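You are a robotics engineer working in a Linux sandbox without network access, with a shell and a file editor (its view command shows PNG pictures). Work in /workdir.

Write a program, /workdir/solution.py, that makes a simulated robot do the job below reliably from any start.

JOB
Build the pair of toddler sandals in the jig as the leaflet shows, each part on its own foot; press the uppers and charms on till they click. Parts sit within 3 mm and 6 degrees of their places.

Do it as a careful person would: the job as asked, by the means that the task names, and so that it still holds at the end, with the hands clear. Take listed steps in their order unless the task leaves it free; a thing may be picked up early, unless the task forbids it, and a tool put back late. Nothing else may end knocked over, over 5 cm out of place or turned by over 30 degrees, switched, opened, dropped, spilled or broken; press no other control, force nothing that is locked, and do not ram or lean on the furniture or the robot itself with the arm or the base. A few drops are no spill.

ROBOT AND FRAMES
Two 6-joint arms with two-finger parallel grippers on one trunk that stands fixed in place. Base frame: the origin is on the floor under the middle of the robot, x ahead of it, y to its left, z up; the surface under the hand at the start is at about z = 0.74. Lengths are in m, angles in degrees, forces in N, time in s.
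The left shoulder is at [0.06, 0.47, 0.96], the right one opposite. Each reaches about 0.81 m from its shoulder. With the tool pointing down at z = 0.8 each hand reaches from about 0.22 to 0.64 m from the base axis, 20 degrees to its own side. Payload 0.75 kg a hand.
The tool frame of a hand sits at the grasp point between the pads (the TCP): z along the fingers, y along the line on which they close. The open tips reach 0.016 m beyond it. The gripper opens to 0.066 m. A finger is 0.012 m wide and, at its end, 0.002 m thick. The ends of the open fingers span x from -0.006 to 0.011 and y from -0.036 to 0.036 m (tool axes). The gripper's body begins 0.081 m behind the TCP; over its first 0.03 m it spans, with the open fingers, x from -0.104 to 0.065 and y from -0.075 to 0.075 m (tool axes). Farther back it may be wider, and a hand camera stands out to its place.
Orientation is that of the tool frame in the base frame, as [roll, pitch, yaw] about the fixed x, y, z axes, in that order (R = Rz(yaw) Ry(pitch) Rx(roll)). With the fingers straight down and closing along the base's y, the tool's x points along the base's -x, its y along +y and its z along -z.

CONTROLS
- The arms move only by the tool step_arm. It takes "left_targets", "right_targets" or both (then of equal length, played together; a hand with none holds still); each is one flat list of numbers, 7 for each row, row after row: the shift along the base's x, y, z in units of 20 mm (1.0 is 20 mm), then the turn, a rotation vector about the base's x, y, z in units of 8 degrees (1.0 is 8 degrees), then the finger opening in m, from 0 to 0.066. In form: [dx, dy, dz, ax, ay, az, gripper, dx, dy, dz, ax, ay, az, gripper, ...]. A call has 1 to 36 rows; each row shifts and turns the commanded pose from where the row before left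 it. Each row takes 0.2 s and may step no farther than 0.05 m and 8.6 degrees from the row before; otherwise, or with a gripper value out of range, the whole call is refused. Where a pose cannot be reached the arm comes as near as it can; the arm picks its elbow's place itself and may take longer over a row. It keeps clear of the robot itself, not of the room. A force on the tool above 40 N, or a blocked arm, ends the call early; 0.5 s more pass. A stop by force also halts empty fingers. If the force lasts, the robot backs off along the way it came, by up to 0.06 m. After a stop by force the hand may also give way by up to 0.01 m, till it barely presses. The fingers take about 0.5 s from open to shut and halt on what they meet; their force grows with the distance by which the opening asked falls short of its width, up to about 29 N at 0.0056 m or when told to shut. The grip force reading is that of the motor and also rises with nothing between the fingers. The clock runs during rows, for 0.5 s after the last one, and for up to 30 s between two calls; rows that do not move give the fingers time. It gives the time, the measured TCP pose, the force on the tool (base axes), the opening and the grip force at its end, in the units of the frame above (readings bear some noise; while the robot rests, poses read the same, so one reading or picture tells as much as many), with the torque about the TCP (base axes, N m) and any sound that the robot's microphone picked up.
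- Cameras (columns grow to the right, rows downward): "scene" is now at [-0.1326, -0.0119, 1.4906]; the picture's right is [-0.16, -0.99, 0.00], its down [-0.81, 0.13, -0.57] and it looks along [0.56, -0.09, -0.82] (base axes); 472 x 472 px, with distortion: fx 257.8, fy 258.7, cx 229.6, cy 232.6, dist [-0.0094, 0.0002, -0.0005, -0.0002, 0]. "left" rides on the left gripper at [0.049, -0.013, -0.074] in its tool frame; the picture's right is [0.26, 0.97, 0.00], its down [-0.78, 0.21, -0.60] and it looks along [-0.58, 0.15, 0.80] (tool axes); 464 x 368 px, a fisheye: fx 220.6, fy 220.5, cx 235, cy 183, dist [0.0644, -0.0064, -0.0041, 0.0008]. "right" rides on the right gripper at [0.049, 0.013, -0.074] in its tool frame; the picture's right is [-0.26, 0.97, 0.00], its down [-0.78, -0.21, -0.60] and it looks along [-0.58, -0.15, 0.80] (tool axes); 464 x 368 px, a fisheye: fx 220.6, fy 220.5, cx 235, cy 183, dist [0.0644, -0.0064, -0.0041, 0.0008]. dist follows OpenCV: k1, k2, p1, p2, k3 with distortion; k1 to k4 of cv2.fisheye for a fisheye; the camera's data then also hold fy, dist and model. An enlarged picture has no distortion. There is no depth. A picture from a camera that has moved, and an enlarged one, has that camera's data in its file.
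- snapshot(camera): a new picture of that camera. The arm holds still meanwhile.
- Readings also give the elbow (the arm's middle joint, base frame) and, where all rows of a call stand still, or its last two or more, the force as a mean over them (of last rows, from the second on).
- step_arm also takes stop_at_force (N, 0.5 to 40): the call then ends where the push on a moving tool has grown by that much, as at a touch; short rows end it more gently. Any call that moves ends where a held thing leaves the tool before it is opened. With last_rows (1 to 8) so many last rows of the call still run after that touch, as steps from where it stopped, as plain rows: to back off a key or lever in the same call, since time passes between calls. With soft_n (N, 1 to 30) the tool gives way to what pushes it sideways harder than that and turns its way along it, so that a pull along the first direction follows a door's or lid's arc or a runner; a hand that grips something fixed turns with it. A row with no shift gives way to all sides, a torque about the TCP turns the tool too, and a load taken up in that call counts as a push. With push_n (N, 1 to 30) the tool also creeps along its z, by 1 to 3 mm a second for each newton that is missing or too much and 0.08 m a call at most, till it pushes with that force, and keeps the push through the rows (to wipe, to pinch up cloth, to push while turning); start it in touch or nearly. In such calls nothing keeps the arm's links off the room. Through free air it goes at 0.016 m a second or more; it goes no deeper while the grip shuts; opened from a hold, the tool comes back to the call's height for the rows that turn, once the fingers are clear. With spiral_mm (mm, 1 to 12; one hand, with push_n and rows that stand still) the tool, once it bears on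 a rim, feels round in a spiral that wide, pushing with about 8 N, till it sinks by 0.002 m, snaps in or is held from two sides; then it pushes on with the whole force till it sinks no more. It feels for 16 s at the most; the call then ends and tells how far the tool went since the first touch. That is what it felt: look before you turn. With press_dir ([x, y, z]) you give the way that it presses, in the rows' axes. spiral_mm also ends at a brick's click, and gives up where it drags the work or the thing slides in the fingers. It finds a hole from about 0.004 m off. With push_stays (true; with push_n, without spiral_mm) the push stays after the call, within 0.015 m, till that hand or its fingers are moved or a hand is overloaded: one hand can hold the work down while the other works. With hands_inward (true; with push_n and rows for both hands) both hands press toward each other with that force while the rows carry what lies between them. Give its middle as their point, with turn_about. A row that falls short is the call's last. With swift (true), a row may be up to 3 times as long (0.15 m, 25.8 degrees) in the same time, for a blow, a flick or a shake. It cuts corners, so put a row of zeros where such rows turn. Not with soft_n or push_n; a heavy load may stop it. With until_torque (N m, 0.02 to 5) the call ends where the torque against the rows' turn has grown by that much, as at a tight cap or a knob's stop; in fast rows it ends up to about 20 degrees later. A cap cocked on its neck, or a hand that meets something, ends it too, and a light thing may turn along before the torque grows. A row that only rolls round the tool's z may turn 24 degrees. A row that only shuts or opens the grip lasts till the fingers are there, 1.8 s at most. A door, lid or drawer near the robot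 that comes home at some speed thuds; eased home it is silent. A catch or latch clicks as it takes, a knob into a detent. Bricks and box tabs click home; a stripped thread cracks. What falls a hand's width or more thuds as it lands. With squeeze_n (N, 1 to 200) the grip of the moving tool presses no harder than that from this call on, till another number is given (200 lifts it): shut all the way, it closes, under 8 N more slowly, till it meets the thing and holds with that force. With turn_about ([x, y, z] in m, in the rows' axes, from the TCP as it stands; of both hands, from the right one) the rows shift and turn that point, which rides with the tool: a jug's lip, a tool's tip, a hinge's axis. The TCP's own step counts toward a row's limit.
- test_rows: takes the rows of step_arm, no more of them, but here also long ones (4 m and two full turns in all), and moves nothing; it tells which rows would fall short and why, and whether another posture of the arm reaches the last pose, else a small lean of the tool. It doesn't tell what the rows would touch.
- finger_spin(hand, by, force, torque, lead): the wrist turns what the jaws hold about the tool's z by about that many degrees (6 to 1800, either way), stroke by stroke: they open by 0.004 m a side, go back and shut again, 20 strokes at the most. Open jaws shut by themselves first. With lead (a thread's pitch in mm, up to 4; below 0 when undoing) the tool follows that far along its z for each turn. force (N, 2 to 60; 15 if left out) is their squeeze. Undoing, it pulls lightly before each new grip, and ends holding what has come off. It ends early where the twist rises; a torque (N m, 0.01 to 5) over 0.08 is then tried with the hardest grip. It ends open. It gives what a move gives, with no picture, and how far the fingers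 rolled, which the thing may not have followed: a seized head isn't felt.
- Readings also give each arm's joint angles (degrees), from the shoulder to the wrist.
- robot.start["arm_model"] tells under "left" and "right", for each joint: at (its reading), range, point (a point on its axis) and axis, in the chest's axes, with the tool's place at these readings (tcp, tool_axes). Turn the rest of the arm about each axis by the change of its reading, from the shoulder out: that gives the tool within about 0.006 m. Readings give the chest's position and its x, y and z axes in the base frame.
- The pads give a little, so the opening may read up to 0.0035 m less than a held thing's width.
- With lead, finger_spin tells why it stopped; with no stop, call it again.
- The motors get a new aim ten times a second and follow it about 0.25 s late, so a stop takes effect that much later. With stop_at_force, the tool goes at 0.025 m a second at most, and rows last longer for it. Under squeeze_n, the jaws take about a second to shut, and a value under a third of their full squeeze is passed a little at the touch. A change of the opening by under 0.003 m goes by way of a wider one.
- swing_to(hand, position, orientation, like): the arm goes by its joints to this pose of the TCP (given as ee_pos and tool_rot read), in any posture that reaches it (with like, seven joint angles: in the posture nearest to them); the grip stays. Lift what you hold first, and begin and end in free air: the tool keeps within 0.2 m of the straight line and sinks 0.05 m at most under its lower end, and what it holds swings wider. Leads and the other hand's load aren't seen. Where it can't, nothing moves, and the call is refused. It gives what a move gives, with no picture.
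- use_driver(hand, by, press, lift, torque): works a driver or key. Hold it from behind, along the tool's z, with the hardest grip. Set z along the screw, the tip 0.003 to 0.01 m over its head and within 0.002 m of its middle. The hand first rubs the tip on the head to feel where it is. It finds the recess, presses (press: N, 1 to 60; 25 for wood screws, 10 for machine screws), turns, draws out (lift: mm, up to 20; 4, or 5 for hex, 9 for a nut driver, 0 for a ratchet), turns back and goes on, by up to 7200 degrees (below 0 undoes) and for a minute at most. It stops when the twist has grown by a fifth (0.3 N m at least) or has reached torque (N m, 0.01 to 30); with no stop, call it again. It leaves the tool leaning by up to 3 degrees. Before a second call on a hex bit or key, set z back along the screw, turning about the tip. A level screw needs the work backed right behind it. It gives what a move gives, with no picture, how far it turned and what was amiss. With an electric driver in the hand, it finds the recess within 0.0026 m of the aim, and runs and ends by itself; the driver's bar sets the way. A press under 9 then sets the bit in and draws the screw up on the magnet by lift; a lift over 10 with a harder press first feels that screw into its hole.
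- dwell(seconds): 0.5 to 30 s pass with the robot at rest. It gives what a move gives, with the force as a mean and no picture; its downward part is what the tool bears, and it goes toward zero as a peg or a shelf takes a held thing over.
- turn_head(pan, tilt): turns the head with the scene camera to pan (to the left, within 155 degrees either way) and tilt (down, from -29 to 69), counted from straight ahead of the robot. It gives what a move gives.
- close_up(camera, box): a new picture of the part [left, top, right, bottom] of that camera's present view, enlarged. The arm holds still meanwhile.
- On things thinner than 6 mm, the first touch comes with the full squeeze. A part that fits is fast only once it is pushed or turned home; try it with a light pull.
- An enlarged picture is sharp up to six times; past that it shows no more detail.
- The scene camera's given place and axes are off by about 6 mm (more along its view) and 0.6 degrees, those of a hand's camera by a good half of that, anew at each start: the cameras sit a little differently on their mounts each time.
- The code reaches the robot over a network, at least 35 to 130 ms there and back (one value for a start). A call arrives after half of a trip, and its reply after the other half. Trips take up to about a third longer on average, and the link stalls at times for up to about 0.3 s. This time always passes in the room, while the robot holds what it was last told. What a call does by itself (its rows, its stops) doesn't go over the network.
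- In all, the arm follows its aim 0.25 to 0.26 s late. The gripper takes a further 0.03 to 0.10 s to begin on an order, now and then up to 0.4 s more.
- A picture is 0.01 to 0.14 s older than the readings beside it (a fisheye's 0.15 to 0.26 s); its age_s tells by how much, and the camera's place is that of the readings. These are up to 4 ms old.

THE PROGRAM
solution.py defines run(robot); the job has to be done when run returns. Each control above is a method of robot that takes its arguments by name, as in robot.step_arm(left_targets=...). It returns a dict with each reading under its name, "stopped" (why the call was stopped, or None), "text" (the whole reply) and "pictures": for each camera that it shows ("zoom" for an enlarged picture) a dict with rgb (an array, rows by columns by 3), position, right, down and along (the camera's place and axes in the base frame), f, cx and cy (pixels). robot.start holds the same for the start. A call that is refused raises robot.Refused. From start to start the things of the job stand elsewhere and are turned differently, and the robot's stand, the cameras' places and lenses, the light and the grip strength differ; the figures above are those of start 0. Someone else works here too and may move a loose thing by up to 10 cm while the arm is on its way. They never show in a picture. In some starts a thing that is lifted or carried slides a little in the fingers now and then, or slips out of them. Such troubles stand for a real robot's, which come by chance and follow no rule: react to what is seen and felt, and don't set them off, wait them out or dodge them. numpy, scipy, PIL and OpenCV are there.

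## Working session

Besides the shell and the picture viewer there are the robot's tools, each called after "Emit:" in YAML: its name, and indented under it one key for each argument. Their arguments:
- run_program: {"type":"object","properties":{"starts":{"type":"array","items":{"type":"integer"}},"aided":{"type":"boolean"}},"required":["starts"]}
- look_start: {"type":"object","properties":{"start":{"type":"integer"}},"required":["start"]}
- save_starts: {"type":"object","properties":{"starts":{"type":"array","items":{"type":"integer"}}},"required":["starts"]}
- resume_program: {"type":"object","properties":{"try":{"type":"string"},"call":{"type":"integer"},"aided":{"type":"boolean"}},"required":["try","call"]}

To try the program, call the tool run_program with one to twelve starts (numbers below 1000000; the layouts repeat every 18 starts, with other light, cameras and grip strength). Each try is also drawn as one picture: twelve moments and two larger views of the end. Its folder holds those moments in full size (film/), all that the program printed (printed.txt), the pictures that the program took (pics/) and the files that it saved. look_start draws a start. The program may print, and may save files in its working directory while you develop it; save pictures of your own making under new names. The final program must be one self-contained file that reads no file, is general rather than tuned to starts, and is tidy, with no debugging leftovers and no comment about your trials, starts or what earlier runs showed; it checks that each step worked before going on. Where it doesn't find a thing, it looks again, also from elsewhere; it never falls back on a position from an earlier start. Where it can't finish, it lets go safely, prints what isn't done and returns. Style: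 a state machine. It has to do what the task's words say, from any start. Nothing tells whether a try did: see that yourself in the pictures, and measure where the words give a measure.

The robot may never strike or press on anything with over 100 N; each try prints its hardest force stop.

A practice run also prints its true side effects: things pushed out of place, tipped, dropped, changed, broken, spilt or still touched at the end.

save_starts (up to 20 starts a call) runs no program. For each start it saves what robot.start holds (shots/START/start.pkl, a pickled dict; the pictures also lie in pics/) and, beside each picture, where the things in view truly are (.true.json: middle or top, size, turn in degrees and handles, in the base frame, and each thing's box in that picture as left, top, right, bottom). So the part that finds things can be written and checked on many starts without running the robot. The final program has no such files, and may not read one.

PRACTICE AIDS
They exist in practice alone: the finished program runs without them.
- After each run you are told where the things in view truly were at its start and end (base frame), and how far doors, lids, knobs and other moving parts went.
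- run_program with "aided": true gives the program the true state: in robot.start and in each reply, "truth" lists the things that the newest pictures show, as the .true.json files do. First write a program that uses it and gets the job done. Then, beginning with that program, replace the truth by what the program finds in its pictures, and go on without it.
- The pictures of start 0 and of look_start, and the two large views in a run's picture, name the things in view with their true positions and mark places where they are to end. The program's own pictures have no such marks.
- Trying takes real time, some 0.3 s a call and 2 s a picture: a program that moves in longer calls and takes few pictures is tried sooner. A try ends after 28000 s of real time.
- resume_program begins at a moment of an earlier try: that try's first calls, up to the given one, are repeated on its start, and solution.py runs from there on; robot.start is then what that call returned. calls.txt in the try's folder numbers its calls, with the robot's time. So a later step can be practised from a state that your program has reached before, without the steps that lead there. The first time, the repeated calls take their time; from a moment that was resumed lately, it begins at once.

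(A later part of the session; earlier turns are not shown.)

```bash
cd /workdir; cat src/30_shapes.py; cat src/params.json
```

```text
# ---------------------------------------------------------------- the parts' shapes
# All in mm for the left foot, in the axes of its sole: x to the right, y to the toe. The right foot is its mirror.

#PARAMS
THICK = 8.0


def sole_outline(n=96):
    points = np.reshape(S['outline'], (-1, 2))
    spline = CubicSpline(np.arange(len(points) + 1), np.r_[points, points[:1]], bc_type='periodic')
    return spline(np.linspace(0, len(points), n, endpoint=False))


def pegs():
    return np.reshape(S['pegs'], (3, 2, 2))


def level(z):
    return lambda xy, lift: ring(xy, z + lift)


def sole_mesh(kind, foot):
    mesh = Mesh()
    colour = {'outsole': 'brown', 'midsole': 'white', 'footbed': 'teal'}[kind]
    mesh.prism(sole_outline(), 0, THICK, colour, 'any' if kind == 'midsole' else None)
    mesh.letter(foot, S['sole letter ' + foot], level(THICK), 'black' if kind == 'midsole' else 'white', colour)
    peg, shoulder, tip, hole = S['peg']
    for centre in pegs().reshape(-1, 2):
        if kind == 'outsole':
            mesh.post(centre, [(peg, THICK), (peg, shoulder), (0.5, tip)], colour, n=8)
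        else:
            mesh.sheet(oval(centre, hole, n=12), THICK + 0.05, 'any', drawn=True)
    if kind == 'midsole':
        for x, y, a, b in (S['ball hole'], S['heel hole']):
            mesh.sheet(oval((x, y), a, b, 32), THICK + 0.05, 'any', drawn=True)
    return mesh.finish(foot)


def cushion_mesh(kind):
    mesh = Mesh()
    mesh.prism(oval((0, 0), *S[kind], n=40), 0, THICK + 0.1, 'yellow' if kind == 'ball cushion' else 'purple')
    return mesh.finish()


def charm_outline(kind):
    """A charm as it is worn. The radii of a lobed one run from the middle of a lobe to the notch beside it."""
    _, lobes, first_lobe = CHARMS[kind]
    if kind == 'heart':
        t = np.linspace(2 * np.pi, 0, 48, endpoint=False)
        wide, tall, lift = S[kind]
        rise = 13 * np.cos(t) - 5 * np.cos(2 * t) - 2 * np.cos(3 * t) - np.cos(4 * t)
        return np.c_[wide * 16 * np.sin(t) ** 3, tall * rise + lift]
    period = np.r_[S[kind], S[kind][-2:0:-1]]
    angles = np.radians(first_lobe) + np.linspace(0, 2 * np.pi, len(period) * lobes, endpoint=False)
    return np.tile(period, lobes)[:, None] * np.c_[np.cos(angles), np.sin(angles)]


def charm_mesh(kind):
    mesh = Mesh()
    mesh.prism(charm_outline(kind), 0, THICK, CHARMS[kind][0])
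    return mesh.finish()


CHARMS = {'clover': ('green', 4, 45), 'star': ('yellow', 5, 90), 'flower': ('pink', 6, 0), 'heart': ('red', 1, -90)}


def add_sockets(mesh, row, colour):
    radius, height = S['socket']
    for centre in pegs()[row]:
        mesh.post(centre, [(radius, 0), (radius, height)], colour, n=12)


def arched_mesh(kind, foot):
    """A toe cap or strap: arches across the sole, lined and trimmed in cyan, with a stud on top."""
    colour, row = ('navy', 0) if kind == 'toe cap' else ('orange', 1)
    stations = np.reshape(S[kind], (-1, 4))
    ys = stations[:, 0]
    section = PchipInterpolator(ys, stations[:, 1:])
    power, wall, trim, front_trim = S[kind + ' shell']
    t = np.linspace(0, np.pi, 21)
    t = t - 0.35 * np.sin(2 * t)
    across, up = np.sign(np.cos(t)) * np.abs(np.cos(t)) ** (2 / power), np.abs(np.sin(t)) ** (2 / power)

    def arch(y, inset=0.0):
        left, right, height = section(y)
        half = (right - left) / 2 - inset
        return np.c_[(left + right) / 2 + half * across, np.full(len(t), y), max(height - inset, 0.1) * up]

    def on_top(xy, lift):
        left, right, height = section(xy[:, 1]).T
        u = np.abs(2 * xy[:, 0] - left - right) / (right - left)
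        return ring(xy, height * (1 - u ** power) ** (1 / power) + lift)

    inner = np.r_[ys[0], ys[0] + trim, (ys[:-1] + ys[1:]) / 2, ys[1:-1], ys[-1] - front_trim, ys[-1]]
    inner = np.sort(inner)
    mesh = Mesh()
    outside = ['cyan'] + [colour] * (len(inner) - 3) + ['cyan']
    mesh.skin([arch(ys[0], wall)] + [arch(y) for y in inner] + [arch(y, wall) for y in ys[::-1]],
              ['cyan'] + outside + ['cyan'] * len(ys), closed=False)
    add_sockets(mesh, row, colour)
    x, y, seat = S[kind + ' stud']
    disc, stud, shoulder, tip = S['stud']
    mesh.post((x, y), [(disc, seat - 4), (disc, seat)], colour, n=16)  #DISC
    mesh.post((x, y), [(stud, seat), (stud, seat + shoulder), (stud / 2, seat + tip)], colour)  #STUD
    for layout in S[kind + ' letters ' + foot].reshape(2, -1):
        mesh.letter(foot, layout, on_top, 'white', colour)
    return mesh.finish(foot, (x, y, 0))


def heel_cup_mesh(foot):
    """An upright wall round the heel."""
    table = np.reshape(S['heel cup'], (-1, 3))
    path = CubicSpline(np.arange(len(table)), table)(np.linspace(0, len(table) - 1, 2 * len(table) - 1))
    tangent = np.gradient(path[:, :2], axis=0)
    out = tangent[:, ::-1] * (1, -1) / np.linalg.norm(tangent, axis=1, keepdims=True)
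    wall, trim, lean = S['heel cup shell']
    xy, top = path[:, :2], path[:, 2]
    high = xy + out * (lean * top / 40)[:, None]
    rings = [ring(xy, 0), ring(high, top - trim), ring(high, top), ring(high - wall * out, top), ring(xy - wall * out, 0)]
    mesh = Mesh()
    mesh.skin(rings, ['navy', 'cyan', 'cyan', 'cyan'], closed=False)
    add_sockets(mesh, 2, 'navy')
    back = np.abs(xy[:, 0]) < 19

    def on_back(xz, lift):
        return np.c_[xz[:, 0], np.interp(xz[:, 0], xy[back, 0], xy[back, 1]) - lean * xz[:, 1] / 40 - 0.2 - lift, xz[:, 1]]

    mesh.letter(foot, S['heel cup letter ' + foot], on_back, 'white', 'navy')
    return mesh.finish(foot, (*pegs()[2].mean(0), 0))


def jig_mesh():
    """The jig's plate with its printed outlines."""
    mesh = Mesh()
    half_x, half_y, thick, foot_x, foot_y, line = S['jig']
    plate = np.array([(-half_x, -half_y), (half_x, -half_y), (half_x, half_y), (-half_x, half_y)])
    mesh.prism(plate, -thick, 0, 'grey')
    outline = sole_outline()
    middle, width = line + 0 * thick, S['jig line'][0]
    for foot, side in (('L', 1), ('R', -1)):
        bands = [(outline + d * normals(outline) + (-foot_x, foot_y)) * (side, 1) for d in (middle - width, middle + width)]
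        mesh.skin([ring(band, 0.05) for band in bands], 'white')
    left, right = S['jig letters'].reshape(2, -1)
    mesh.letter('L', left, level(0), 'white', 'grey')
    mesh.letter('R', right, lambda xy, lift: ring(xy * (-1, 1), lift), 'white', 'grey')
    return mesh.finish(origin=(0, 0, -thick))


@lru_cache(maxsize=None)
def mesh_for(kind, foot):
    return jig_mesh() if kind == 'jig' else part_mesh(kind, foot)


def part_mesh(kind, foot):
    if kind in ('outsole', 'midsole', 'footbed'):
        return sole_mesh(kind, foot)
    if kind in ('toe cap', 'strap'):
        return arched_mesh(kind, foot)
    if kind == 'heel cup':
        return heel_cup_mesh(foot)
    return charm_mesh(kind) if kind in CHARMS else cushion_mesh(kind)


def finger_sections(opening):
    """Cross-sections of both fingers in the tool's axes, from the tip back."""
    z, back, front, inner, outer = np.reshape(S['finger'], (-1, 5)).T
    corners = np.array([(back, inner, z), (front, inner, z), (front, outer, z), (back, outer, z)]).transpose(2, 0, 1)
    return [(corners + (0, opening / MM / 2, 0)) * (1, side, 1) for side in (1, -1)]


def fingers_mesh(opening):
    mesh = Mesh()
    for sections in finger_sections(opening):
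        mesh.skin(np.r_[[np.tile(sections[0].mean(0), (4, 1)) + 0.01 * (sections[0] - sections[0].mean(0))], sections], 'black')
    return mesh.finish()
{"outline": [-2.879, -79.934, 7.807, -78.964, 15.178, -75.285, 21.128, -69.018, 24.603, -60.855, 24.225, -52.542, 22.764, -44.672, 22.065, -36.732, 21.587, -28.781, 21.501, -20.847, 21.85, -13.139, 23.583, -5.484, 26.002, 2.019, 28.571, 9.639, 30.721, 17.57, 31.461, 25.795, 31.391, 33.886, 31.257, 41.81, 30.969, 49.821, 30.709, 57.933, 29.021, 66.141, 24.846, 73.37, 18.036, 77.99, 10.18, 79.669, 2.177, 79.638, -5.495, 78.232, -12.707, 75.105, -18.994, 70.617, -23.942, 64.933, -27.217, 58.14, -28.707, 50.55, -29.596, 42.673, -30.72, 34.801, -31.205, 26.94, -31.086, 19.058, -30.418, 11.117, -29.366, 3.255, -28.261, -4.644, -27.168, -12.587, -26.51, -20.628, -25.946, -28.646, -25.501, -36.668, -25.072, -44.673, -24.817, -52.657, -24.217, -60.417, -21.584, -67.785, -16.377, -73.875, -11.764, -76.901], "pegs": [-23.457, 46.651, 25.143, 46.766, -24.031, 5.759, 21.644, 5.761, -19.095, -50.136, 18.182, -50.381], "peg": [2.222, 28.048, 30.818, 2.628], "ball hole": [0.048, 28.743, 14.555, 15.567], "heel hole": [0.14, -52.123, 11.591, 13.58], "ball cushion": [13.239, 14.154], "heel cushion": [10.149, 12.11], "star": [11.32, 10.966, 10.062, 8.806, 7.556, 6.568, 6.207], "flower": [10.36, 10.171, 9.942, 9.52, 9.012, 8.33, 7.501], "clover": [10.99, 10.893, 10.65, 10.242, 9.628, 8.827, 7.117], "heart": [0.629, 0.618, 0.0], "socket": [5.288, 8.573], "stud": [7.5, 2.0, 3.5, 5.0], "toe cap": [38.506, -30.594, 30.81, 28.686, 50.617, -28.735, 30.2, 28.206, 60.386, -26.731, 29.652, 25.802, 68.692, -20.053, 26.926, 21.225, 74.387, -13.496, 22.9, 13.85, 79.825, 0.317, 11.05, 1.09], "toe cap shell": [2.892, 2.697, 1.271, 0.533], "toe cap stud":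 [1.103, 53.154, 29.0], "strap": [-8.496, -27.688, 22.866, 40.353, 7.084, -29.73, 27.344, 39.324, 18.536, -31.129, 30.599, 37.854], "strap shell": [2.921, 2.344, 1.292, 1.421], "strap stud": [-0.025, 5.384, 40.0], "heel cup": [-27.833, -40.94, 26.049, -26.491, -45.014, 28.713, -26.298, -52.994, 32.633, -25.69, -61.261, 36.422, -22.618, -69.0, 37.956, -16.799, -75.102, 39.227, -9.245, -79.27, 40.184, -0.814, -79.965, 40.353, 7.517, -78.675, 40.096, 14.549, -74.538, 39.428, 19.985, -68.304, 38.059, 22.951, -60.612, 36.431, 22.663, -52.698, 32.811, 21.016, -44.893, 28.885, 19.745, -34.991, 22.536, 19.751, -28.362, 17.093], "heel cup shell": [3.053, 1.125, -2.203], "jig": [109.798, 109.496, 9.782, 56.506, 5.205, 0.379], "jig line": [0.815], "jig pins": [12.4, 83.5, -34.6, 44.0, 35.8, 44.0, -30.4, -40.0, 27.4, -40.0, 5.6, -84.0, 12.4, 83.5, -35.8, 44.0, 34.6, 44.0, -27.4, -40.0, 30.4, -40.0, 5.6, -84.0], "jig pin": [3.5, 0.0, 3.5, 5.0, 1.2, 9.0], "jig letters": [-28.262, -93.785, 23.992, 24.925, -0.177, -29.516, -93.992, 24.173, 24.32, -0.131], "sole letter L": [-1.399, -21.736, 18.059, 18.764, -0.123], "sole letter R": [-2.49, -21.971, 17.198, 17.625, 0.007], "toe cap letters L": [-16.141, 50.739, 12.162, 9.81, 0.858, 17.962, 50.95, 12.302, 10.063, 0.394], "toe cap letters R": [-16.652, 50.833, 10.703, 8.542, 0.902, 17.671, 50.669, 10.573, 8.303, 0.022], "strap letters L": [-17.499, 4.996, 12.499, 9.262, -0.875, 15.9, 5.029, 12.426, 11.117, 2.496], "strap letters R": [-16.606, 5.06, 12.292, 10.448, 0.0, 16.448, 5.06, 12.292, 10.448, 0.0], "heel cup letter L": [-2.903, 18.919, 19.594, 18.35, 0.055], "heel cup letter R": [-1.962, 18.832, 19.579, 19.579, 0.0], "finger": [16.516, -1.875, 7.832, -0.004, 2.166, -22.446, -16.341, 15.438, 4.078, 19.705, -36.338, -21.478, 18.319, 5.515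, 25.053, -41.444, -23.346, 23.207, 6.034, 25.375, -45.703, -24.885, 26.517, 6.479, 25.836, -50.321, -26.697, 26.894, 6.984, 26.31, -54.283, -26.414, 25.095, 7.404, 26.753, -57.017, -24.014, 22.183, 7.97, 27.057, -58.503, -19.394, 18.408, 7.85, 26.938, -80.4, -19.279, 18.523, 7.85, 26.938], "glyph L": [-7.289, -10.16, 7.187, -10.175, 7.178, -6.668, -3.169, -6.639, -3.005, 10.037, -7.147, 10.016], "glyph R": [-9.259, -10.038, -4.875, -10.02, -4.94, -2.414, -0.236, -2.496, 4.363, -10.063, 9.253, -10.029, 3.906, -1.719, 6.88, 0.151, 8.128, 3.986, 7.021, 7.62, 4.412, 9.535, 0.814, 10.068, -9.292, 10.029], "glyph R eye": [-4.959, 0.922, 0.609, 0.97, 2.937, 1.633, 3.832, 3.806, 2.992, 5.956, 0.392, 6.624, -4.966, 6.671]}
```

```bash
cd /workdir; cat src/40_vision.py
```

```text
# ---------------------------------------------------------------- pictures and colours

WOOD = np.array([200.0, 165.0, 112.0])
# hue and its tolerance, then the ranges of saturation and of brightness, in a picture balanced on the table's wood
LOOKS = np.array([
    (0, 999, -1, 2, -1, 9),              # any
    (0, 999, -1, 2, -1, 0.24),           # black
    (0, 999, -1, 0.4, 0.1, 0.55),        # grey
    (0, 999, -1, 0.27, 0.5, 9),          # white
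    (28, 8, 0.6, 2, 0.1, 0.78),          # brown
    (181, 14, 0.35, 2, 0.12, 9),         # teal
    (192, 14, 0.35, 2, 0.12, 9),         # cyan
    (232, 20, 0.35, 2, 0.08, 9),         # navy
    (19, 9, 0.55, 2, 0.25, 9),           # orange
    (51, 8, 0.5, 2, 0.35, 9),            # yellow
    (274, 18, 0.25, 2, 0.2, 9),          # purple
    (337, 18, 0.17, 0.62, 0.4, 9),       # pink
    (125, 35, 0.22, 2, 0.1, 9),          # green
    (358, 11, 0.5, 2, 0.2, 9),           # red
    (36, 9, 0.27, 0.6, 0.35, 9),         # wood
], np.float32)


def likeness(hsv, colour):
    """How well pixels match a colour, from 0 to 1. The colour may be an array that fits the pixels' shape."""
    hue, tolerance, s_low, s_high, v_low, v_high = np.moveaxis(LOOKS[colour], -1, 0)
    h, s, v = hsv[..., 0], hsv[..., 1], hsv[..., 2]
    return (np.clip(0.5 + (tolerance - np.abs(wrap(h - hue))) / (0.7 * np.minimum(tolerance, 20)), 0, 1)
            * np.clip(0.5 + np.minimum(s - s_low, s_high - s) / 0.12, 0, 1)
            * np.clip(0.5 + np.minimum(v - v_low, v_high - v) / 0.1, 0, 1))


def wood_gain(rgb):
    """Gains that give the table's wood its standard colour, or None where too little wood is in view."""
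    pixels = rgb[::3, ::3].reshape(-1, 1, 3).astype(np.float32)
    h, s, v = cv2.cvtColor(pixels, cv2.COLOR_RGB2HSV)[:, 0].T
    woody = (h > 12) & (h < 62) & (s > 0.2) & (s < 0.66) & (v > 60)
    if woody.mean() < 0.06:
        return None
    return WOOD / np.median(pixels[woody & (v >= np.median(v[woody])), 0], axis=0)


class Picture:
    """One picture; `mount` is the camera's pose in the frame that carries it."""

    def __init__(self, data, gain=None):
        self.raw = data['rgb']
        self.size = np.array(self.raw.shape[1::-1])
        self.focal = np.array([data['f'], data.get('fy', data['f'])], float)
        self.centre = np.array([data['cx'], data['cy']], float)
        self.dist = data.get('dist')
        self.fisheye = data.get('model') == 'fisheye'
        axes = np.array([data['right'], data['down'], data['along']], float).T
        self.stated = pose(data['position'], Rotation.from_matrix(axes).as_matrix())
        self.mount = self.stated
        self.gain = wood_gain(self.raw) if gain is None else gain
        if self.gain is None:
            self.gain = np.ones(3)
        self.rgb = (self.raw * (self.gain / 255)).astype(np.float32)
        self._maps = {}

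    def colour_map(self, colour):
        if colour not in self._maps:
            self._maps[colour] = likeness(cv2.cvtColor(self.rgb, cv2.COLOR_RGB2HSV), colour)
        return self._maps[colour]

    def ground(self, eye, pixels, height):
        """Where the rays of some pixels meet a level plane."""
        camera = eye @ self.mount
        rays = self.rays(np.asarray(pixels, float)) @ camera[:3, :3].T
        return camera[:3, 3] + rays * (height - camera[2, 3]) / np.minimum(rays[..., 2:], -1e-3)

    def where(self, eye, points):
        return self.project(apply(inverse(eye @ self.mount), np.asarray(points, float)))

    def sharpness(self, eye, point):
        """Pixels to the metre at a point."""
        return self.focal[0] / np.linalg.norm((eye @ self.mount)[:3, 3] - point)

    def colour_maps(self, colours, pad):
        return np.array([np.pad(cv2.GaussianBlur(self.colour_map(c), (0, 0), 1.0), pad) for c in colours])

    def _bent(self, angle):
        """Distance from the picture's centre, in focal lengths, of a ray at this angle to the axis."""
        if self.fisheye:
            return angle * np.polyval([*self.dist[::-1], 1], angle ** 2)
        r = np.tan(np.minimum(angle, 1.4))
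        return r if self.dist is None else r * np.polyval([self.dist[1], self.dist[0], 1], np.minimum(r, 2) ** 2)

    def project(self, points):
        """Pixels of points given in the camera's axes."""
        r = np.maximum(np.hypot(points[..., 0], points[..., 1]), 1e-12)
        scale = self._bent(np.minimum(np.arctan2(r, points[..., 2]), 1.5)) / r
        return self.centre + self.focal * points[..., :2] * scale[..., None]

    def rays(self, pixels):
        xy = (pixels - self.centre) / self.focal
        r = np.maximum(np.hypot(xy[..., 0], xy[..., 1]), 1e-12)
        table = np.linspace(0, 1.4, 2000)
        angle = np.interp(r, self._bent(table), table)
        return np.concatenate([xy * (np.sin(angle) / r)[..., None], np.cos(angle)[..., None]], -1)

    def shows(self, pixels, margin=3):
        inside = ((pixels > margin) & (pixels < self.size - 1 - margin)).all(-1)
        return inside & (np.linalg.norm(pixels - self.centre, axis=-1) < 1.12 * self.focal[0]) if self.fisheye else inside

    def sample(self, pixels):
        pixels = pixels.astype(np.float32)
        return cv2.remap(self.rgb, pixels[..., 0], pixels[..., 1], cv2.INTER_LINEAR, borderMode=cv2.BORDER_REPLICATE)


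# ---------------------------------------------------------------- fitting meshes to pictures

class Body:
    """A mesh at a pose, in the room or (carried) in the frame that carries the camera.

    `doubt` tells how far a fit may move it; None holds it fixed. A mute body only hides others."""

    def __init__(self, mesh, T, doubt=None, carried=False, mute=False):
        self.mesh, self.T, self.prior, self.doubt, self.carried, self.mute = mesh, T, T, doubt, carried, mute
        self.seen, self.support = 0, 0.0

    def in_camera(self, picture, eye):
        return inverse(picture.mount) @ (self.T if self.carried else inverse(eye) @ self.T)


def cast(rays, bodies, poses):
    """Distance, colour and body index of the first thing that each ray meets."""
    depth = np.full(len(rays), np.inf)
    colour, owner = np.zeros(len(rays), int), np.full(len(rays), -1)
    for k, (body, T) in enumerate(zip(bodies, poses)):
        mesh = body.mesh
        middle = apply(T, mesh.middle)
        near = np.flatnonzero(middle @ middle - (rays @ middle) ** 2 < mesh.radius ** 2)
        if not len(near):
            continue
        a, b, c = apply(T, mesh.vertices)[mesh.faces].transpose(1, 0, 2)
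        sides = np.array([np.cross(a, b), np.cross(b, c), np.cross(c, a)])
        volume = np.einsum('ij,ij->i', sides[0], c)
        sides = (sides * np.sign(volume)[:, None]).transpose(0, 2, 1).astype(np.float32)
        for chunk in np.array_split(near, 1 + len(near) * len(volume) // 400000):
            d = rays[chunk].astype(np.float32)
            u, v, w = d @ sides[0], d @ sides[1], d @ sides[2]
            i, j = np.nonzero(np.minimum(np.minimum(u, v), w) > 0)
            t = np.abs(volume[j]) / (u[i, j] + v[i, j] + w[i, j])
            order = np.argsort(-t)
            i, j, t = chunk[i[order]], j[order], t[order]
            nearer = t < depth[i]
            depth[i[nearer]], colour[i[nearer]], owner[i[nearer]] = t[nearer], mesh.colours[j[nearer]], k
    return depth, colour, owner


class Edges:
    """Points on the bodies' visible colour edges in one picture."""

    def __init__(self, picture, eye, bodies, spacing=4.0):
        poses = [body.in_camera(picture, eye) for body in bodies]
        found = [self._candidates(picture, k, body.mesh, T, spacing)
                 for k, (body, T) in enumerate(zip(bodies, poses)) if not body.mute]
        owner, ends, share, local, point, pixel, normal = (np.concatenate(column) for column in zip(*found))
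        rays = picture.rays(np.concatenate([pixel, pixel - 0.3 * normal, pixel + 0.3 * normal]))
        depth, colour, hit = (a.reshape(3, -1) for a in cast(rays, bodies, poses))
        mute = np.array([body.mute for body in bodies] + [False])
        keep = ((depth[0] > np.linalg.norm(point, axis=1) - 0.4 * MM) & (colour[1] != colour[2])
                & (((hit[1] == owner) & (colour[1] > 0)) | ((hit[2] == owner) & (colour[2] > 0))) & ~mute[hit[1:]].any(0))
        swap = (hit[1] != owner) | (colour[1] == 0)
        self.picture, self.owner, self.local = picture, owner[keep], local[keep]
        self.ends, self.share = ends[keep], share[keep]
        self.normal = np.where(swap[:, None], -normal, normal)[keep]
        self.inside, self.outside = np.where(swap, colour[2], colour[1])[keep], np.where(swap, colour[1], colour[2])[keep]

    @staticmethod
    def _candidates(picture, k, mesh, T, spacing):
        v = apply(T, mesh.vertices)
        a, b, c, d = mesh.edges.T
        plane = np.cross(v[a], v[b])
        drawn = (c < 0) | (np.einsum('ij,ij->i', plane, v[c]) * np.einsum('ij,ij->i', plane, v[d]) > 0)
        ends = mesh.edges[drawn & (v[a, 2] > 0.005) & (v[b, 2] > 0.005), :2]
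        length = np.linalg.norm(picture.project(v[ends[:, 0]]) - picture.project(v[ends[:, 1]]), axis=1)
        run = np.r_[0, np.cumsum(np.minimum(length, 600))]
        at = np.arange(spacing / 2, run[-1], spacing)
        which = np.searchsorted(run, at) - 1
        ends, share = ends[which], ((at - run[which]) / np.diff(run)[which])[:, None]
        local = mesh.vertices[ends[:, 0]] * (1 - share) + mesh.vertices[ends[:, 1]] * share
        point = apply(T, local)
        pixel = picture.project(point)
        along = picture.project(point + 0.01 * (v[ends[:, 1]] - v[ends[:, 0]])) - pixel
        normal = along[:, ::-1] * (1, -1) / np.maximum(np.linalg.norm(along, axis=1, keepdims=True), 1e-12)
        keep = picture.shows(pixel)
        return [column[keep] for column in (np.full(len(at), k), ends, share, local, point, pixel, normal)]

    def locate(self, eye, bodies):
        self.poses = np.array([body.in_camera(self.picture, eye) for body in bodies])[self.owner]
        self.point = np.einsum('nij,nj->ni', self.poses[:, :3, :3], self.local) + self.poses[:, :3, 3]
        self.pixel = self.picture.project(self.point)

    def search(self, reach):
        """Looks across each edge for the step between its two colours."""
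        gap = 4
        offsets = np.arange(-reach - gap / 2, reach + gap / 2 + 0.1, 0.5)
        line = self.pixel[:, None] + offsets[:, None] * self.normal[:, None]
        side = (self.normal[:, ::-1] * (1, -1))[:, None]
        rgb = sum(self.picture.sample(line + k * side) for k in (-0.8, 0, 0.8)) / 3
        hsv = cv2.cvtColor(rgb, cv2.COLOR_RGB2HSV)
        slope = np.linalg.norm(rgb[:, 2:] - rgb[:, :-2], axis=2)
        before, here, after = (slope[:, gap - 1 + k:len(offsets) - gap - 1 + k] for k in (-1, 0, 1))
        inner, outer = likeness(hsv, self.inside[:, None]), likeness(hsv, self.outside[:, None])
        n = here.shape[1]
        inner_here = np.maximum(inner[:, :n], inner[:, 2:n + 2])
        inner_there = np.minimum(inner[:, -n:], inner[:, -n - 2:-2])
        outer_there = np.maximum(outer[:, -n:], outer[:, -n - 2:-2])
        match = inner_here * (1 - 0.85 * inner_there) * (0.4 + 0.6 * outer_there)
        strength = np.minimum(here / 0.05, 1) * match * (here >= before) * (here > after)
        offsets = offsets[gap:-gap]
        best = (strength * np.sqrt(here) * np.exp(-(offsets / reach) ** 2)).argmax(1)
        before, here, after, self.weight = (a[np.arange(len(best)), best] for a in (before, here, after, strength))
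        fine = 0.25 * (after - before) / np.maximum(2 * here - before - after, 1e-9)
        self.found = self.pixel + (offsets[best] + np.clip(fine, -0.25, 0.25))[:, None] * self.normal

    def slide(self, span, step=2):
        """The shift in the picture that puts most edges on their colours, and the share that it puts there."""
        pad = span + 8
        maps = self.picture.colour_maps(np.unique(self.inside), pad)
        layer = np.searchsorted(np.unique(self.inside), self.inside)[:, None]
        shifts = np.mgrid[-span:span + 1:step, -span:span + 1:step].reshape(2, -1).T
        score = 0
        for sign in (1, -1):
            x, y = np.round(self.pixel - sign * 2.5 * self.normal + pad).astype(int).T
            score = score + sign * maps[layer, y[:, None] + shifts[:, 1], x[:, None] + shifts[:, 0]].mean(0)
        best = (score * (1 - 0.15 * (shifts ** 2).sum(1) / max(span, 1) ** 2)).argmax()
        return shifts[best], score[best]

    def misses(self):
        return np.einsum('ij,ij->i', self.found - self.pixel, self.normal)

    def slopes(self):
        """Change of each edge's position in the picture with the point's place in the camera's axes."""
        moved = self.picture.project(self.point[:, None] + 1e-5 * np.eye(3))
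        return np.einsum('nkj,nj->nk', moved - self.pixel[:, None], self.normal) / 1e-5


def fit(pictures, eye, doubt, bodies, reaches=(10, 6, 4, 2.5), spacing=4.0):
    """Moves the camera's carrier (`eye`) and the bodies till their edges lie on those in the pictures.

    Returns the eye's pose and its covariance. Each body is told how many edge points it has in view
    (`seen`) and which share of them was found in place (`support`)."""
    prior = eye
    variances = [np.eye(6) * 1e-14 if d is None else np.diag(d ** 2) if d.ndim == 1 else d
                 for d in [doubt] + [b.doubt for b in bodies]]
    doubts = np.sqrt(np.concatenate([np.diag(v) for v in variances]))
    firmness = block_diag(*[np.linalg.inv(v) for v in variances])
    in_room = np.array([not body.carried for body in bodies])
    for reach in reaches:
        sets = [Edges(picture, eye, bodies, spacing) for picture in pictures]
        sets = [edges for edges in sets if len(edges.owner)]
        for edges in sets:
            edges.locate(eye, bodies)
            edges.search(reach)
        for scale in (reach / 2, reach / 4, reach / 6):
            offset = np.concatenate([untwist(inverse(prior) @ eye)] + [untwist(inverse(b.prior) @ b.T) for b in bodies])
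            normal, pull = firmness.copy(), -firmness @ offset
            for edges in sets:
                miss, slope = edges.misses(), edges.slopes()
                rows = np.zeros((len(miss), len(bodies) + 1, 6))
                g = slope @ edges.picture.mount[:3, :3].T
                rows[:, 0] = -np.c_[g, np.cross(apply(edges.picture.mount, edges.point), g)] * in_room[edges.owner, None]
                g = np.einsum('ni,nij->nj', slope, edges.poses[:, :3, :3])
                rows[np.arange(len(miss)), edges.owner + 1] = np.c_[g, np.cross(edges.local, g)]
                rows = rows.reshape(len(miss), -1)
                weight = edges.weight / (1 + (miss / scale) ** 2) / max(1.0, scale) ** 2
                normal += rows.T @ (rows * weight[:, None])
                pull += rows.T @ (miss * weight)
            covariance = np.linalg.inv(normal * np.outer(doubts, doubts)) * np.outer(doubts, doubts)
            steps = (covariance @ pull).reshape(-1, 6)
            eye = eye @ twist(steps[0])
            for body, step in zip(bodies, steps[1:]):
                body.T = body.T @ twist(step)
            for edges in sets:
                edges.locate(eye, bodies)
    for k, body in enumerate(bodies):
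        good = [((edges.weight > 0.15) & (np.abs(edges.misses()) < 1.2))[edges.owner == k] for edges in sets]
        good = np.concatenate(good + [np.zeros(0, bool)])
        body.seen, body.support = len(good), good.mean() if len(good) else 0.0
        body.error = np.sqrt(np.diag(covariance)[6 * k + 6:6 * k + 12])
    return eye, covariance[:6, :6]


def aim(picture, eye, bodies, span):
    """Turns the eye so that the bodies in the room fall roughly where the picture shows them."""
    edges = Edges(picture, eye, bodies, spacing=6.0)
    if len(edges.owner) < 8:
        return eye
    edges.locate(eye, bodies)
    shift, _ = edges.slide(span)
    middle = np.median(edges.pixel, axis=0)
    was, now = picture.rays(np.array([middle, middle + shift]))
    return eye @ picture.mount @ twist(np.r_[0, 0, 0, np.cross(now, was)]) @ inverse(picture.mount)
```

```bash
cd /workdir; cat src/45_find.py src/50_kinematics.py; cat dev/lib.py dev/data.py dev/mk.py dev/exp4.py
```

```text
# ---------------------------------------------------------------- finding things

TABLE = 0.74
# the colour of each kind of thing, and the turn after which it looks the same again
KINDS = {'jig': ('grey', 360), 'toe cap': ('navy', 360), 'heel cup': ('navy', 360), 'strap': ('orange', 360),
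         'footbed': ('teal', 360), 'outsole': ('brown', 360), 'midsole': ('white', 360),
         'ball cushion': ('yellow', 180), 'heel cushion': ('purple', 180),
         'clover': ('green', 90), 'star': ('yellow', 72), 'flower': ('pink', 60), 'heart': ('red', 360)}
SOLES, CUSHIONS = ('outsole', 'midsole', 'footbed'), ('ball cushion', 'heel cushion')
UPPERS = ('toe cap', 'heel cup', 'strap')


def feet_of(kind):
    return 'LR' if kind in SOLES + UPPERS else 'L'


def stencil(picture, eye, mesh, T, shrink):
    """The mesh's colours as a shrunk picture would show them (-1: uncovered), and the patch's top left pixel."""
    points, colours = mesh.cloud(mesh.radius / 45)
    points = apply(inverse(eye @ picture.mount) @ T, points)
    order = np.argsort(-np.einsum('ij,ij->i', points, points))
    pixels = np.round((picture.project(points[order]) + 0.5) / shrink - 0.5).astype(int)
    corner = pixels.min(0) - 4
    x, y = (pixels - corner).T
    patch = np.full((y.max() + 5, x.max() + 5), -1, np.int8)
    patch[y, x] = colours[order]
    return patch, corner


def outline_mask(picture, eye, bodies, grow):
    """The pixels that some bodies cover, grown by a few."""
    mask = np.zeros(picture.size[::-1], np.uint8)
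    for body in bodies:
        points = apply(body.in_camera(picture, eye), body.mesh.vertices)
        pixels = np.round(picture.project(points)).astype(np.int32)
        for face in body.mesh.faces[picture.shows(pixels, -300)[body.mesh.faces].all(1) & (points[body.mesh.faces, 2] > 0.005).all(1)]:
            cv2.fillConvexPoly(mask, pixels[face], 1)
    return cv2.dilate(mask, np.ones((2 * grow + 1,) * 2, np.uint8)) > 0


def lying(mesh, xy, R, floor=TABLE):
    """The pose of a mesh that rests on a level floor, turned by R, with its middle above xy."""
    middle = R @ mesh.middle
    return pose((xy[0] - middle[0], xy[1] - middle[1], floor - (mesh.vertices @ R[2]).min()), R)


def rough_matches(picture, eye, kind, mesh, poses, span):
    """Slides each pose of a mesh by up to `span` to where its colours match best; gives (score, pose), best first."""
    spot = apply(poses[0], mesh.middle)
    sharpness = picture.sharpness(eye, spot)
    shrink = max(1.0, sharpness * mesh.radius / 32)
    reach = int(sharpness * span / shrink) + 1
    pad = 200
    maps = {c: np.pad(cv2.resize(picture.colour_map(c), None, fx=1 / shrink, fy=1 / shrink, interpolation=cv2.INTER_AREA), pad)
            for c in np.unique(mesh.colours) if c}
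    main = COLOUR[KINDS[kind][0]]
    found = []
    for T in poses:
        patch, corner = stencil(picture, eye, mesh, T, shrink)
        low, high = corner + pad - reach, corner + pad + reach + patch.shape[::-1]
        if (low < 0).any() or (high > maps[main].shape[::-1]).any():
            continue
        covered = cv2.morphologyEx((patch >= 0).astype(np.uint8), cv2.MORPH_CLOSE, np.ones((2, 2), np.uint8))
        rim = cv2.dilate(covered, np.ones((7, 7), np.uint8)) > covered
        score = sum(cv2.matchTemplate(image[low[1]:high[1], low[0]:high[0]],
                                      (patch == c).astype(np.float32) - (c == main) * 1.5 * rim.astype(np.float32), cv2.TM_CCORR)
                    for c, image in maps.items()) / (patch > 0).sum()
        _, best, _, at = cv2.minMaxLoc(score)
        middle = apply(T, mesh.middle)
        moved = picture.ground(eye, picture.where(eye, middle) + (np.array(at) - reach) * shrink, middle[2])
        found.append((best, shifted(T, moved - middle)))
    return sorted(found, key=lambda match: -match[0])


def identify(picture, eye, kind, foot, xy, span, others=(), floor=TABLE, lies=(np.eye(3),)):
    """The body of this kind and foot that best fits the picture near xy; its `score` tells how well."""
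    mesh, period = mesh_for(kind, foot), KINDS[kind][1]
    poses = [lying(mesh, xy, turn('z', yaw) @ lie, floor) for lie in lies for yaw in np.arange(0, period, 12)]
    tried = []
    for rough, T in rough_matches(picture, eye, kind, mesh, poses, span):
        if len(tried) == (4 if kind in UPPERS + ('jig',) else 2) or rough < max([0.2] + [0.7 * b.rough for b in tried]):
            break
        if all(np.degrees(np.linalg.norm(untwist(inverse(b.T) @ T)[3:])) > 25 for b in tried):
            body = Body(mesh, T, flat_doubt(T, 4, 10))
            step = max(1.0, picture.sharpness(eye, T[:3, 3]) * MM)
            fit([picture], eye, None, [body, *others], (6 * step, 4 * step, 3, 2.5), spacing=3 if mesh.radius < 0.05 else 5)
            body.kind, body.foot, body.rough, body.score = kind, foot, rough, body.support + 0.3 * rough
            tried.append(body)
    return max(tried, key=lambda b: b.score, default=None)


def flat_doubt(T, xy, yaw, z=0.02, tilt=0.02):
    """Covariance of a pose that can slide and turn on a level surface."""
    R = block_diag(T[:3, :3].T, T[:3, :3].T)
    return R @ np.diag(spread(xy, z, tilt, yaw) ** 2) @ R.T


def blobs(mask, least):
    """The innermost pixel of each patch of a mask that has at least so many pixels, largest first."""
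    count, labels, stats, _ = cv2.connectedComponentsWithStats(mask.astype(np.uint8))
    depth = cv2.GaussianBlur(mask.astype(np.float32), (0, 0), 6)
    order = [k for k in np.argsort(-stats[:, 4]) if k and stats[k, 4] >= least]
    return [np.unravel_index((depth * (labels == k)).argmax(), mask.shape)[::-1] for k in order]


def largest(mask):
    contours, _ = cv2.findContours(mask.astype(np.uint8), cv2.RETR_EXTERNAL, cv2.CHAIN_APPROX_NONE)
    return max(contours, key=cv2.contourArea)[:, 0] if contours else None


def find_furniture(picture, eye):
    """The corners of the table's top, and the two lower corners of the leaflet (None where it isn't seen)."""
    cell = 0.004
    grid = np.stack([*np.meshgrid(np.arange(0.05, 1.15, cell), np.arange(-1.0, 1.0, cell), indexing='ij')], -1)
    pixels = picture.where(eye, np.dstack([grid, np.full(grid.shape[:2], TABLE)]))
    hsv = cv2.cvtColor(picture.sample(pixels), cv2.COLOR_RGB2HSV)
    wood = (likeness(hsv, COLOUR['wood']) > 0.4) & picture.shows(pixels)
    top = largest(cv2.morphologyEx(wood.astype(np.uint8), cv2.MORPH_OPEN, np.ones((3, 3), np.uint8)))
    if top is None:
        return None, None
    corners = cv2.boxPoints(cv2.minAreaRect(top))
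    inside = cv2.fillConvexPoly(np.zeros(wood.shape, np.uint8), np.round(corners).astype(np.int32), 1) > 0
    paper = largest(cv2.morphologyEx(((hsv[..., 1] < 0.2) & (hsv[..., 2] > 0.45) & inside).astype(np.uint8), cv2.MORPH_CLOSE, np.ones((2, 2), np.uint8)))
    table = grid[0, 0] + corners[:, ::-1].astype(float) * cell
    if paper is None:
        return table, None
    sheet = cv2.fillPoly(np.zeros(wood.shape, np.uint8), [paper], 1)
    sheet = cv2.morphologyEx(cv2.morphologyEx(sheet, cv2.MORPH_CLOSE, np.ones((1, 25), np.uint8)), cv2.MORPH_OPEN, np.ones((3, 45), np.uint8))
    points = grid[sheet > 0]
    if not len(points):
        return table, None
    return table, np.array([points[(points @ (-2, side)).argmax()] for side in (1, -1)])


# ---------------------------------------------------------------- kinematics
# Joint angles are in degrees: waist, shoulder, elbow, forearm roll, wrist pitch, wrist roll.

SIDES = {'left': 1, 'right': -1}
UPPER_ARM, FOREARM, HAND, CRANK = 0.30594, 0.300, 0.1998, 11.31
SHOULDER = np.array([0.06, 0.47, 0.96])


def tool_at(side, q):
    waist = turn('z', -side * q[0])
    forearm = waist @ turn('y', q[1] + q[2])
    R = forearm @ turn('z', -side * q[3]) @ turn('y', q[4]) @ turn('z', -side * q[5])
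    upper_arm = waist @ turn('y', q[1] + CRANK)
    return pose(SHOULDER * (1, side, 1) + UPPER_ARM * upper_arm[:, 2] + FOREARM * forearm[:, 2] + HAND * R[:, 2], R)


def joints_at(side, T):
    """Joint angles for one tool pose or an array of them; not a number where a pose is out of reach."""
    R = T[..., :3, :3]
    x, y, z = np.moveaxis(T[..., :3, 3] - HAND * R[..., 2] - SHOULDER * (1, side, 1), -1, 0)
    cosine = (x * x + y * y + z * z - UPPER_ARM ** 2 - FOREARM ** 2) / (2 * UPPER_ARM * FOREARM)
    bend = np.arccos(np.where(np.abs(cosine) <= 1, cosine, np.nan))
    waist = np.arctan2(y, x)
    lean = np.arctan2(np.hypot(x, y), z) - np.arctan2(FOREARM * np.sin(bend), UPPER_ARM + FOREARM * np.cos(bend))
    cw, sw, cp, sp = (f(a)[..., None] for a in (waist, lean + bend) for f in (np.cos, np.sin))
    ahead, across = cw * R[..., 0, :] + sw * R[..., 1, :], cw * R[..., 1, :] - sw * R[..., 0, :]
    under, along = cp * ahead - sp * R[..., 2, :], sp * ahead + cp * R[..., 2, :]
    q = [-side * waist, lean, bend, -side * np.arctan2(across[..., 2], under[..., 2]),
         np.arccos(np.clip(along[..., 2], -1, 1)), -side * np.arctan2(along[..., 1], -along[..., 0])]
    return np.degrees(np.stack(q, -1)) + (0, -CRANK, CRANK, 0, 0, 0)


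def levers(q):
    """The pull of gravity on each joint, about 1 at its greatest."""
    s1, s2, s3, s4 = np.sin(np.radians([q[1] + CRANK, q[1] + q[2], q[3], q[4]]))
    c2, c3, c4 = np.cos(np.radians([q[1] + q[2], q[3], q[4]]))
    elbow = 0.88 * s2 + 0.12 * (s2 * c4 + c2 * s4 * c3)
    return np.array([0, 0.62 * s1 + 0.38 * elbow, elbow, -s2 * s4 * s3, s2 * c4 * c3 + c2 * s4, 0])


def jacobian(side, q):
    """Shift (m) and turn (rad) of the tool, in the base's axes, for a degree of each joint."""
    T = tool_at(side, q)
    columns = []
    for step in np.eye(6) * 0.01:
        moved = tool_at(side, q + step)
        columns.append(np.r_[moved[:3, 3] - T[:3, 3], untwist(moved @ inverse(T))[3:]] / 0.01)
    return np.array(columns).T
import glob, json, pickle, sys, time
def _src(upto):
    txt=''.join(open(f).read() for f in sorted(glob.glob('/workdir/src/[0-9]*.py')) if int(f.split('/')[-1][:2])<=upto)
    return txt.replace('#PARAMS',"S = {k: np.array(v, float) for k, v in json.load(open('/workdir/src/params.json')).items()}")
exec(compile(_src(99),'/tmp/all.py','exec')); open('/tmp/all.py','w').write(_src(99))
exec(open('/workdir/dev/data.py').read())
np.set_printoptions(precision=2,suppress=True,linewidth=200)
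def overlay(pic,eye,bodies,scale=2,spacing=3,crop=None,found=True):
    im=cv2.resize(pic.raw,None,fx=scale,fy=scale,interpolation=cv2.INTER_CUBIC)
    e=Edges(pic,eye,bodies,spacing)
    if len(e.owner):
        e.locate(eye,bodies); e.search(2.5); m=e.misses()
        for p,w,d in zip(e.pixel,e.weight,m):
            c=(0,255,0) if (w>0.15 and abs(d)<1.2) else (255,0,255)
            cv2.circle(im,tuple(int(round(v*8)) for v in (p+0.5)*scale-0.5),6,c,-1,cv2.LINE_AA,3)
        if crop:
            sel=e.pixel if crop is True else e.pixel[e.owner==crop-1]
            c=(sel.min(0)+sel.max(0))/2; h=np.ptp(sel,axis=0).max()/2+10
            a=np.maximum((c-h)*scale,0).astype(int); b=((c+h)*scale).astype(int); im=im[a[1]:b[1],a[0]:b[0]]
    return im
def sheet(ims,out,cols=3,size=500,labels=None):
    rows=(len(ims)+cols-1)//cols; hh=min(size,max(int(size*im.shape[0]/im.shape[1]) for im in ims)); W=np.zeros((rows*hh,cols*size,3),np.uint8)
    for k,im in enumerate(ims):
        s=min(size/im.shape[1],hh/im.shape[0]); im=cv2.resize(im,None,fx=s,fy=s,interpolation=cv2.INTER_AREA if s<1 else cv2.INTER_CUBIC)[:hh,:size].copy()
        if labels: cv2.putText(im,str(labels[k]),(3,14),0,0.45,(255,0,0),1,cv2.LINE_AA)
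        W[(k//cols)*hh:(k//cols)*hh+im.shape[0],(k%cols)*size:(k%cols)*size+im.shape[1]]=im
    cv2.imwrite(out,W[...,::-1])
TNAME={'outsole':'outsole','midsole':'midsole','footbed':'footbed','toe cap':'toe cap','instep strap':'strap','heel cup':'heel cup'}
_M={}
def mesh_of(kind,foot='L',fresh=False):
    if fresh or (kind,foot) not in _M: _M[kind,foot]=build(kind,foot)
    return _M[kind,foot]
def kind_of(name):
    if name.endswith('cushion'): return name,'L'
    if name.endswith('charm'): return name.split()[0],'L'
    return TNAME[name.split(' ',1)[1]],name[0].upper()
def true_pose(t):
    k=kind_of(t['name']); m=mesh_of(*k)
    T=flat(t['centre'][0],t['centre'][1],0.74,t['yaw'])
    return k,T@pose((-m.middle[0],-m.middle[1],0))
def build(kind,foot): return jig_mesh() if kind=='jig' else fingers_mesh(foot) if kind=='fingers' else part_mesh(kind,foot)
def rpy(r): return Rotation.from_euler('xyz',r,degrees=True).as_matrix()
import json, glob, os, numpy as np, cv2
def load(png):
    c=json.load(open(png[:-4]+'.json')); c['rgb']=cv2.imread(png)[...,::-1].copy()
    for k in ('position','right','down','along'): c[k]=np.array(c[k],float)
    c['file']=png
    return c
def truth(start):
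    seen={}
    for c in ['scene','left','right']:
        for t in json.load(open(f'/workdir/shots/{start}/pics/000_{c}.true.json'))['things']:
            seen[(t['name'],tuple(t['centre']))]=t
    return list(seen.values())
import sys,glob,json,numpy as np
# usage: mk.py upto extra files...
upto=int(sys.argv[1])
txt=''.join(open(f).read() for f in sorted(glob.glob('/workdir/src/[0-9]*.py')) if int(f.split('/')[-1][:2])<=upto)
P=json.load(open('/workdir/src/params.json'))
txt=txt.replace('#PARAMS','S = {k: np.array(v, float) for k, v in '+repr(P)+'.items()}')
for f in sys.argv[2:]: txt+='\n\n'+open(f).read()
open('/workdir/solution.py','w').write(txt)
compile(txt,'solution.py','exec')
import pickle, time
np.set_printoptions(precision=2,suppress=True,linewidth=200)
def T_of(r,h): return pose(r[h+'_ee_pos'],Rotation.from_euler('xyz',r[h+'_tool_rot'],degrees=True).as_matrix())
def leaning(heading,tilt,flip): return turn('z',heading)@turn('y',180-tilt)@turn('z',180*flip)
class J:
    def __init__(s,robot,h,log): s.robot,s.h,s.side,s.log=robot,h,SIDES[h],log
    def swing(s,T):
        q=joints_at(s.side,T)
        s.r=s.robot.swing_to(hand=s.h,position=T[:3,3].tolist(),orientation=Rotation.from_matrix(T[:3,:3]).as_euler('xyz',degrees=True).tolist(),like=np.insert(q,2,0).tolist()); s.q=q
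    def drive(s,qs,tag,g=0.03,**kw):
        rows=[]; q0=s.q
        for q in qs:
            A,B=tool_at(s.side,s.q),tool_at(s.side,q); s.q=q
            rows+=list((B[:3,3]-A[:3,3])/0.02)+list(np.degrees(Rotation.from_matrix(B[:3,:3]@A[:3,:3].T).as_rotvec())/8)+[g]
        s.r=s.robot.step_arm(**{s.h+'_targets':[float(v) for v in rows]},**kw)
        s.read=joints_at(s.side,T_of(s.r,s.h))
        s.log.append(dict(tag=tag,h=s.h,q0=q0,qs=np.array(qs),read=s.read,F=s.r[s.h+'_wrist_force'],t=s.r['time'],stopped=s.r['stopped']))
        return s.read
def run(robot):
    log=[]; L=J(robot,'left',log); R=J(robot,'right',log)
    L.swing(pose((0.3,0.55,0.98),leaning(0,0,0)))
    band=np.array([0.3,0.8,0.5,0.3,0.3,0.3])
    for k,(p,hd,tl,fl) in enumerate([((0.5,-0.1,0.87),0,35,1),((0.34,-0.4,0.87),60,10,0),((0.5,0.05,0.87),50,40,1)]):
        T=pose(p,leaning(hd,tl,fl)); q=joints_at(-1,T)
        if abs(q[5])>160: T=T@pose(R=turn('z',30)); q=joints_at(-1,T)
        R.swing(T)
        d=joints_at(-1,shifted(T,(0,0,-0.001)))-q; sg=np.where(d>=0,1,-1)
        print(q,d)
        # slow sweep of all joints together
        if k<2:
            R.drive([q-sg*2]*2,(k,'pre'))
            for a in np.r_[np.arange(-1.8,1.01,0.2),np.arange(0.8,-1.9,-0.2)]: R.drive([q+sg*a],(k,'sweep'))
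        for n in (1,3,6):
            for rep in range(4):
                R.drive([q-sg*(2*band+0.7)]*2,(k,'back'))
                R.drive([q-sg*0.8*(1-(i+1)/n) for i in range(n)] if n>1 else [q],(k,'approach',n))
                if rep==0: R.drive([q,q],(k,'wait',n))
        for step in (3,8):
          for rep in range(2):
            R.drive([q-sg*(2*band+0.7)]*2,(k,'back')); R.drive([q-sg*0.5,q-sg*0.25,q],(k,'approach',3))
            for i in range(1,4):
                R.drive([joints_at(-1,shifted(T,(0,0,-0.001*step*(i-1+f)))) for f in (1/3,2/3,1)],(k,'descend',step,i))
            R.drive([q],(k,'up'))
    pickle.dump(log,open('log.pkl','wb'))
```

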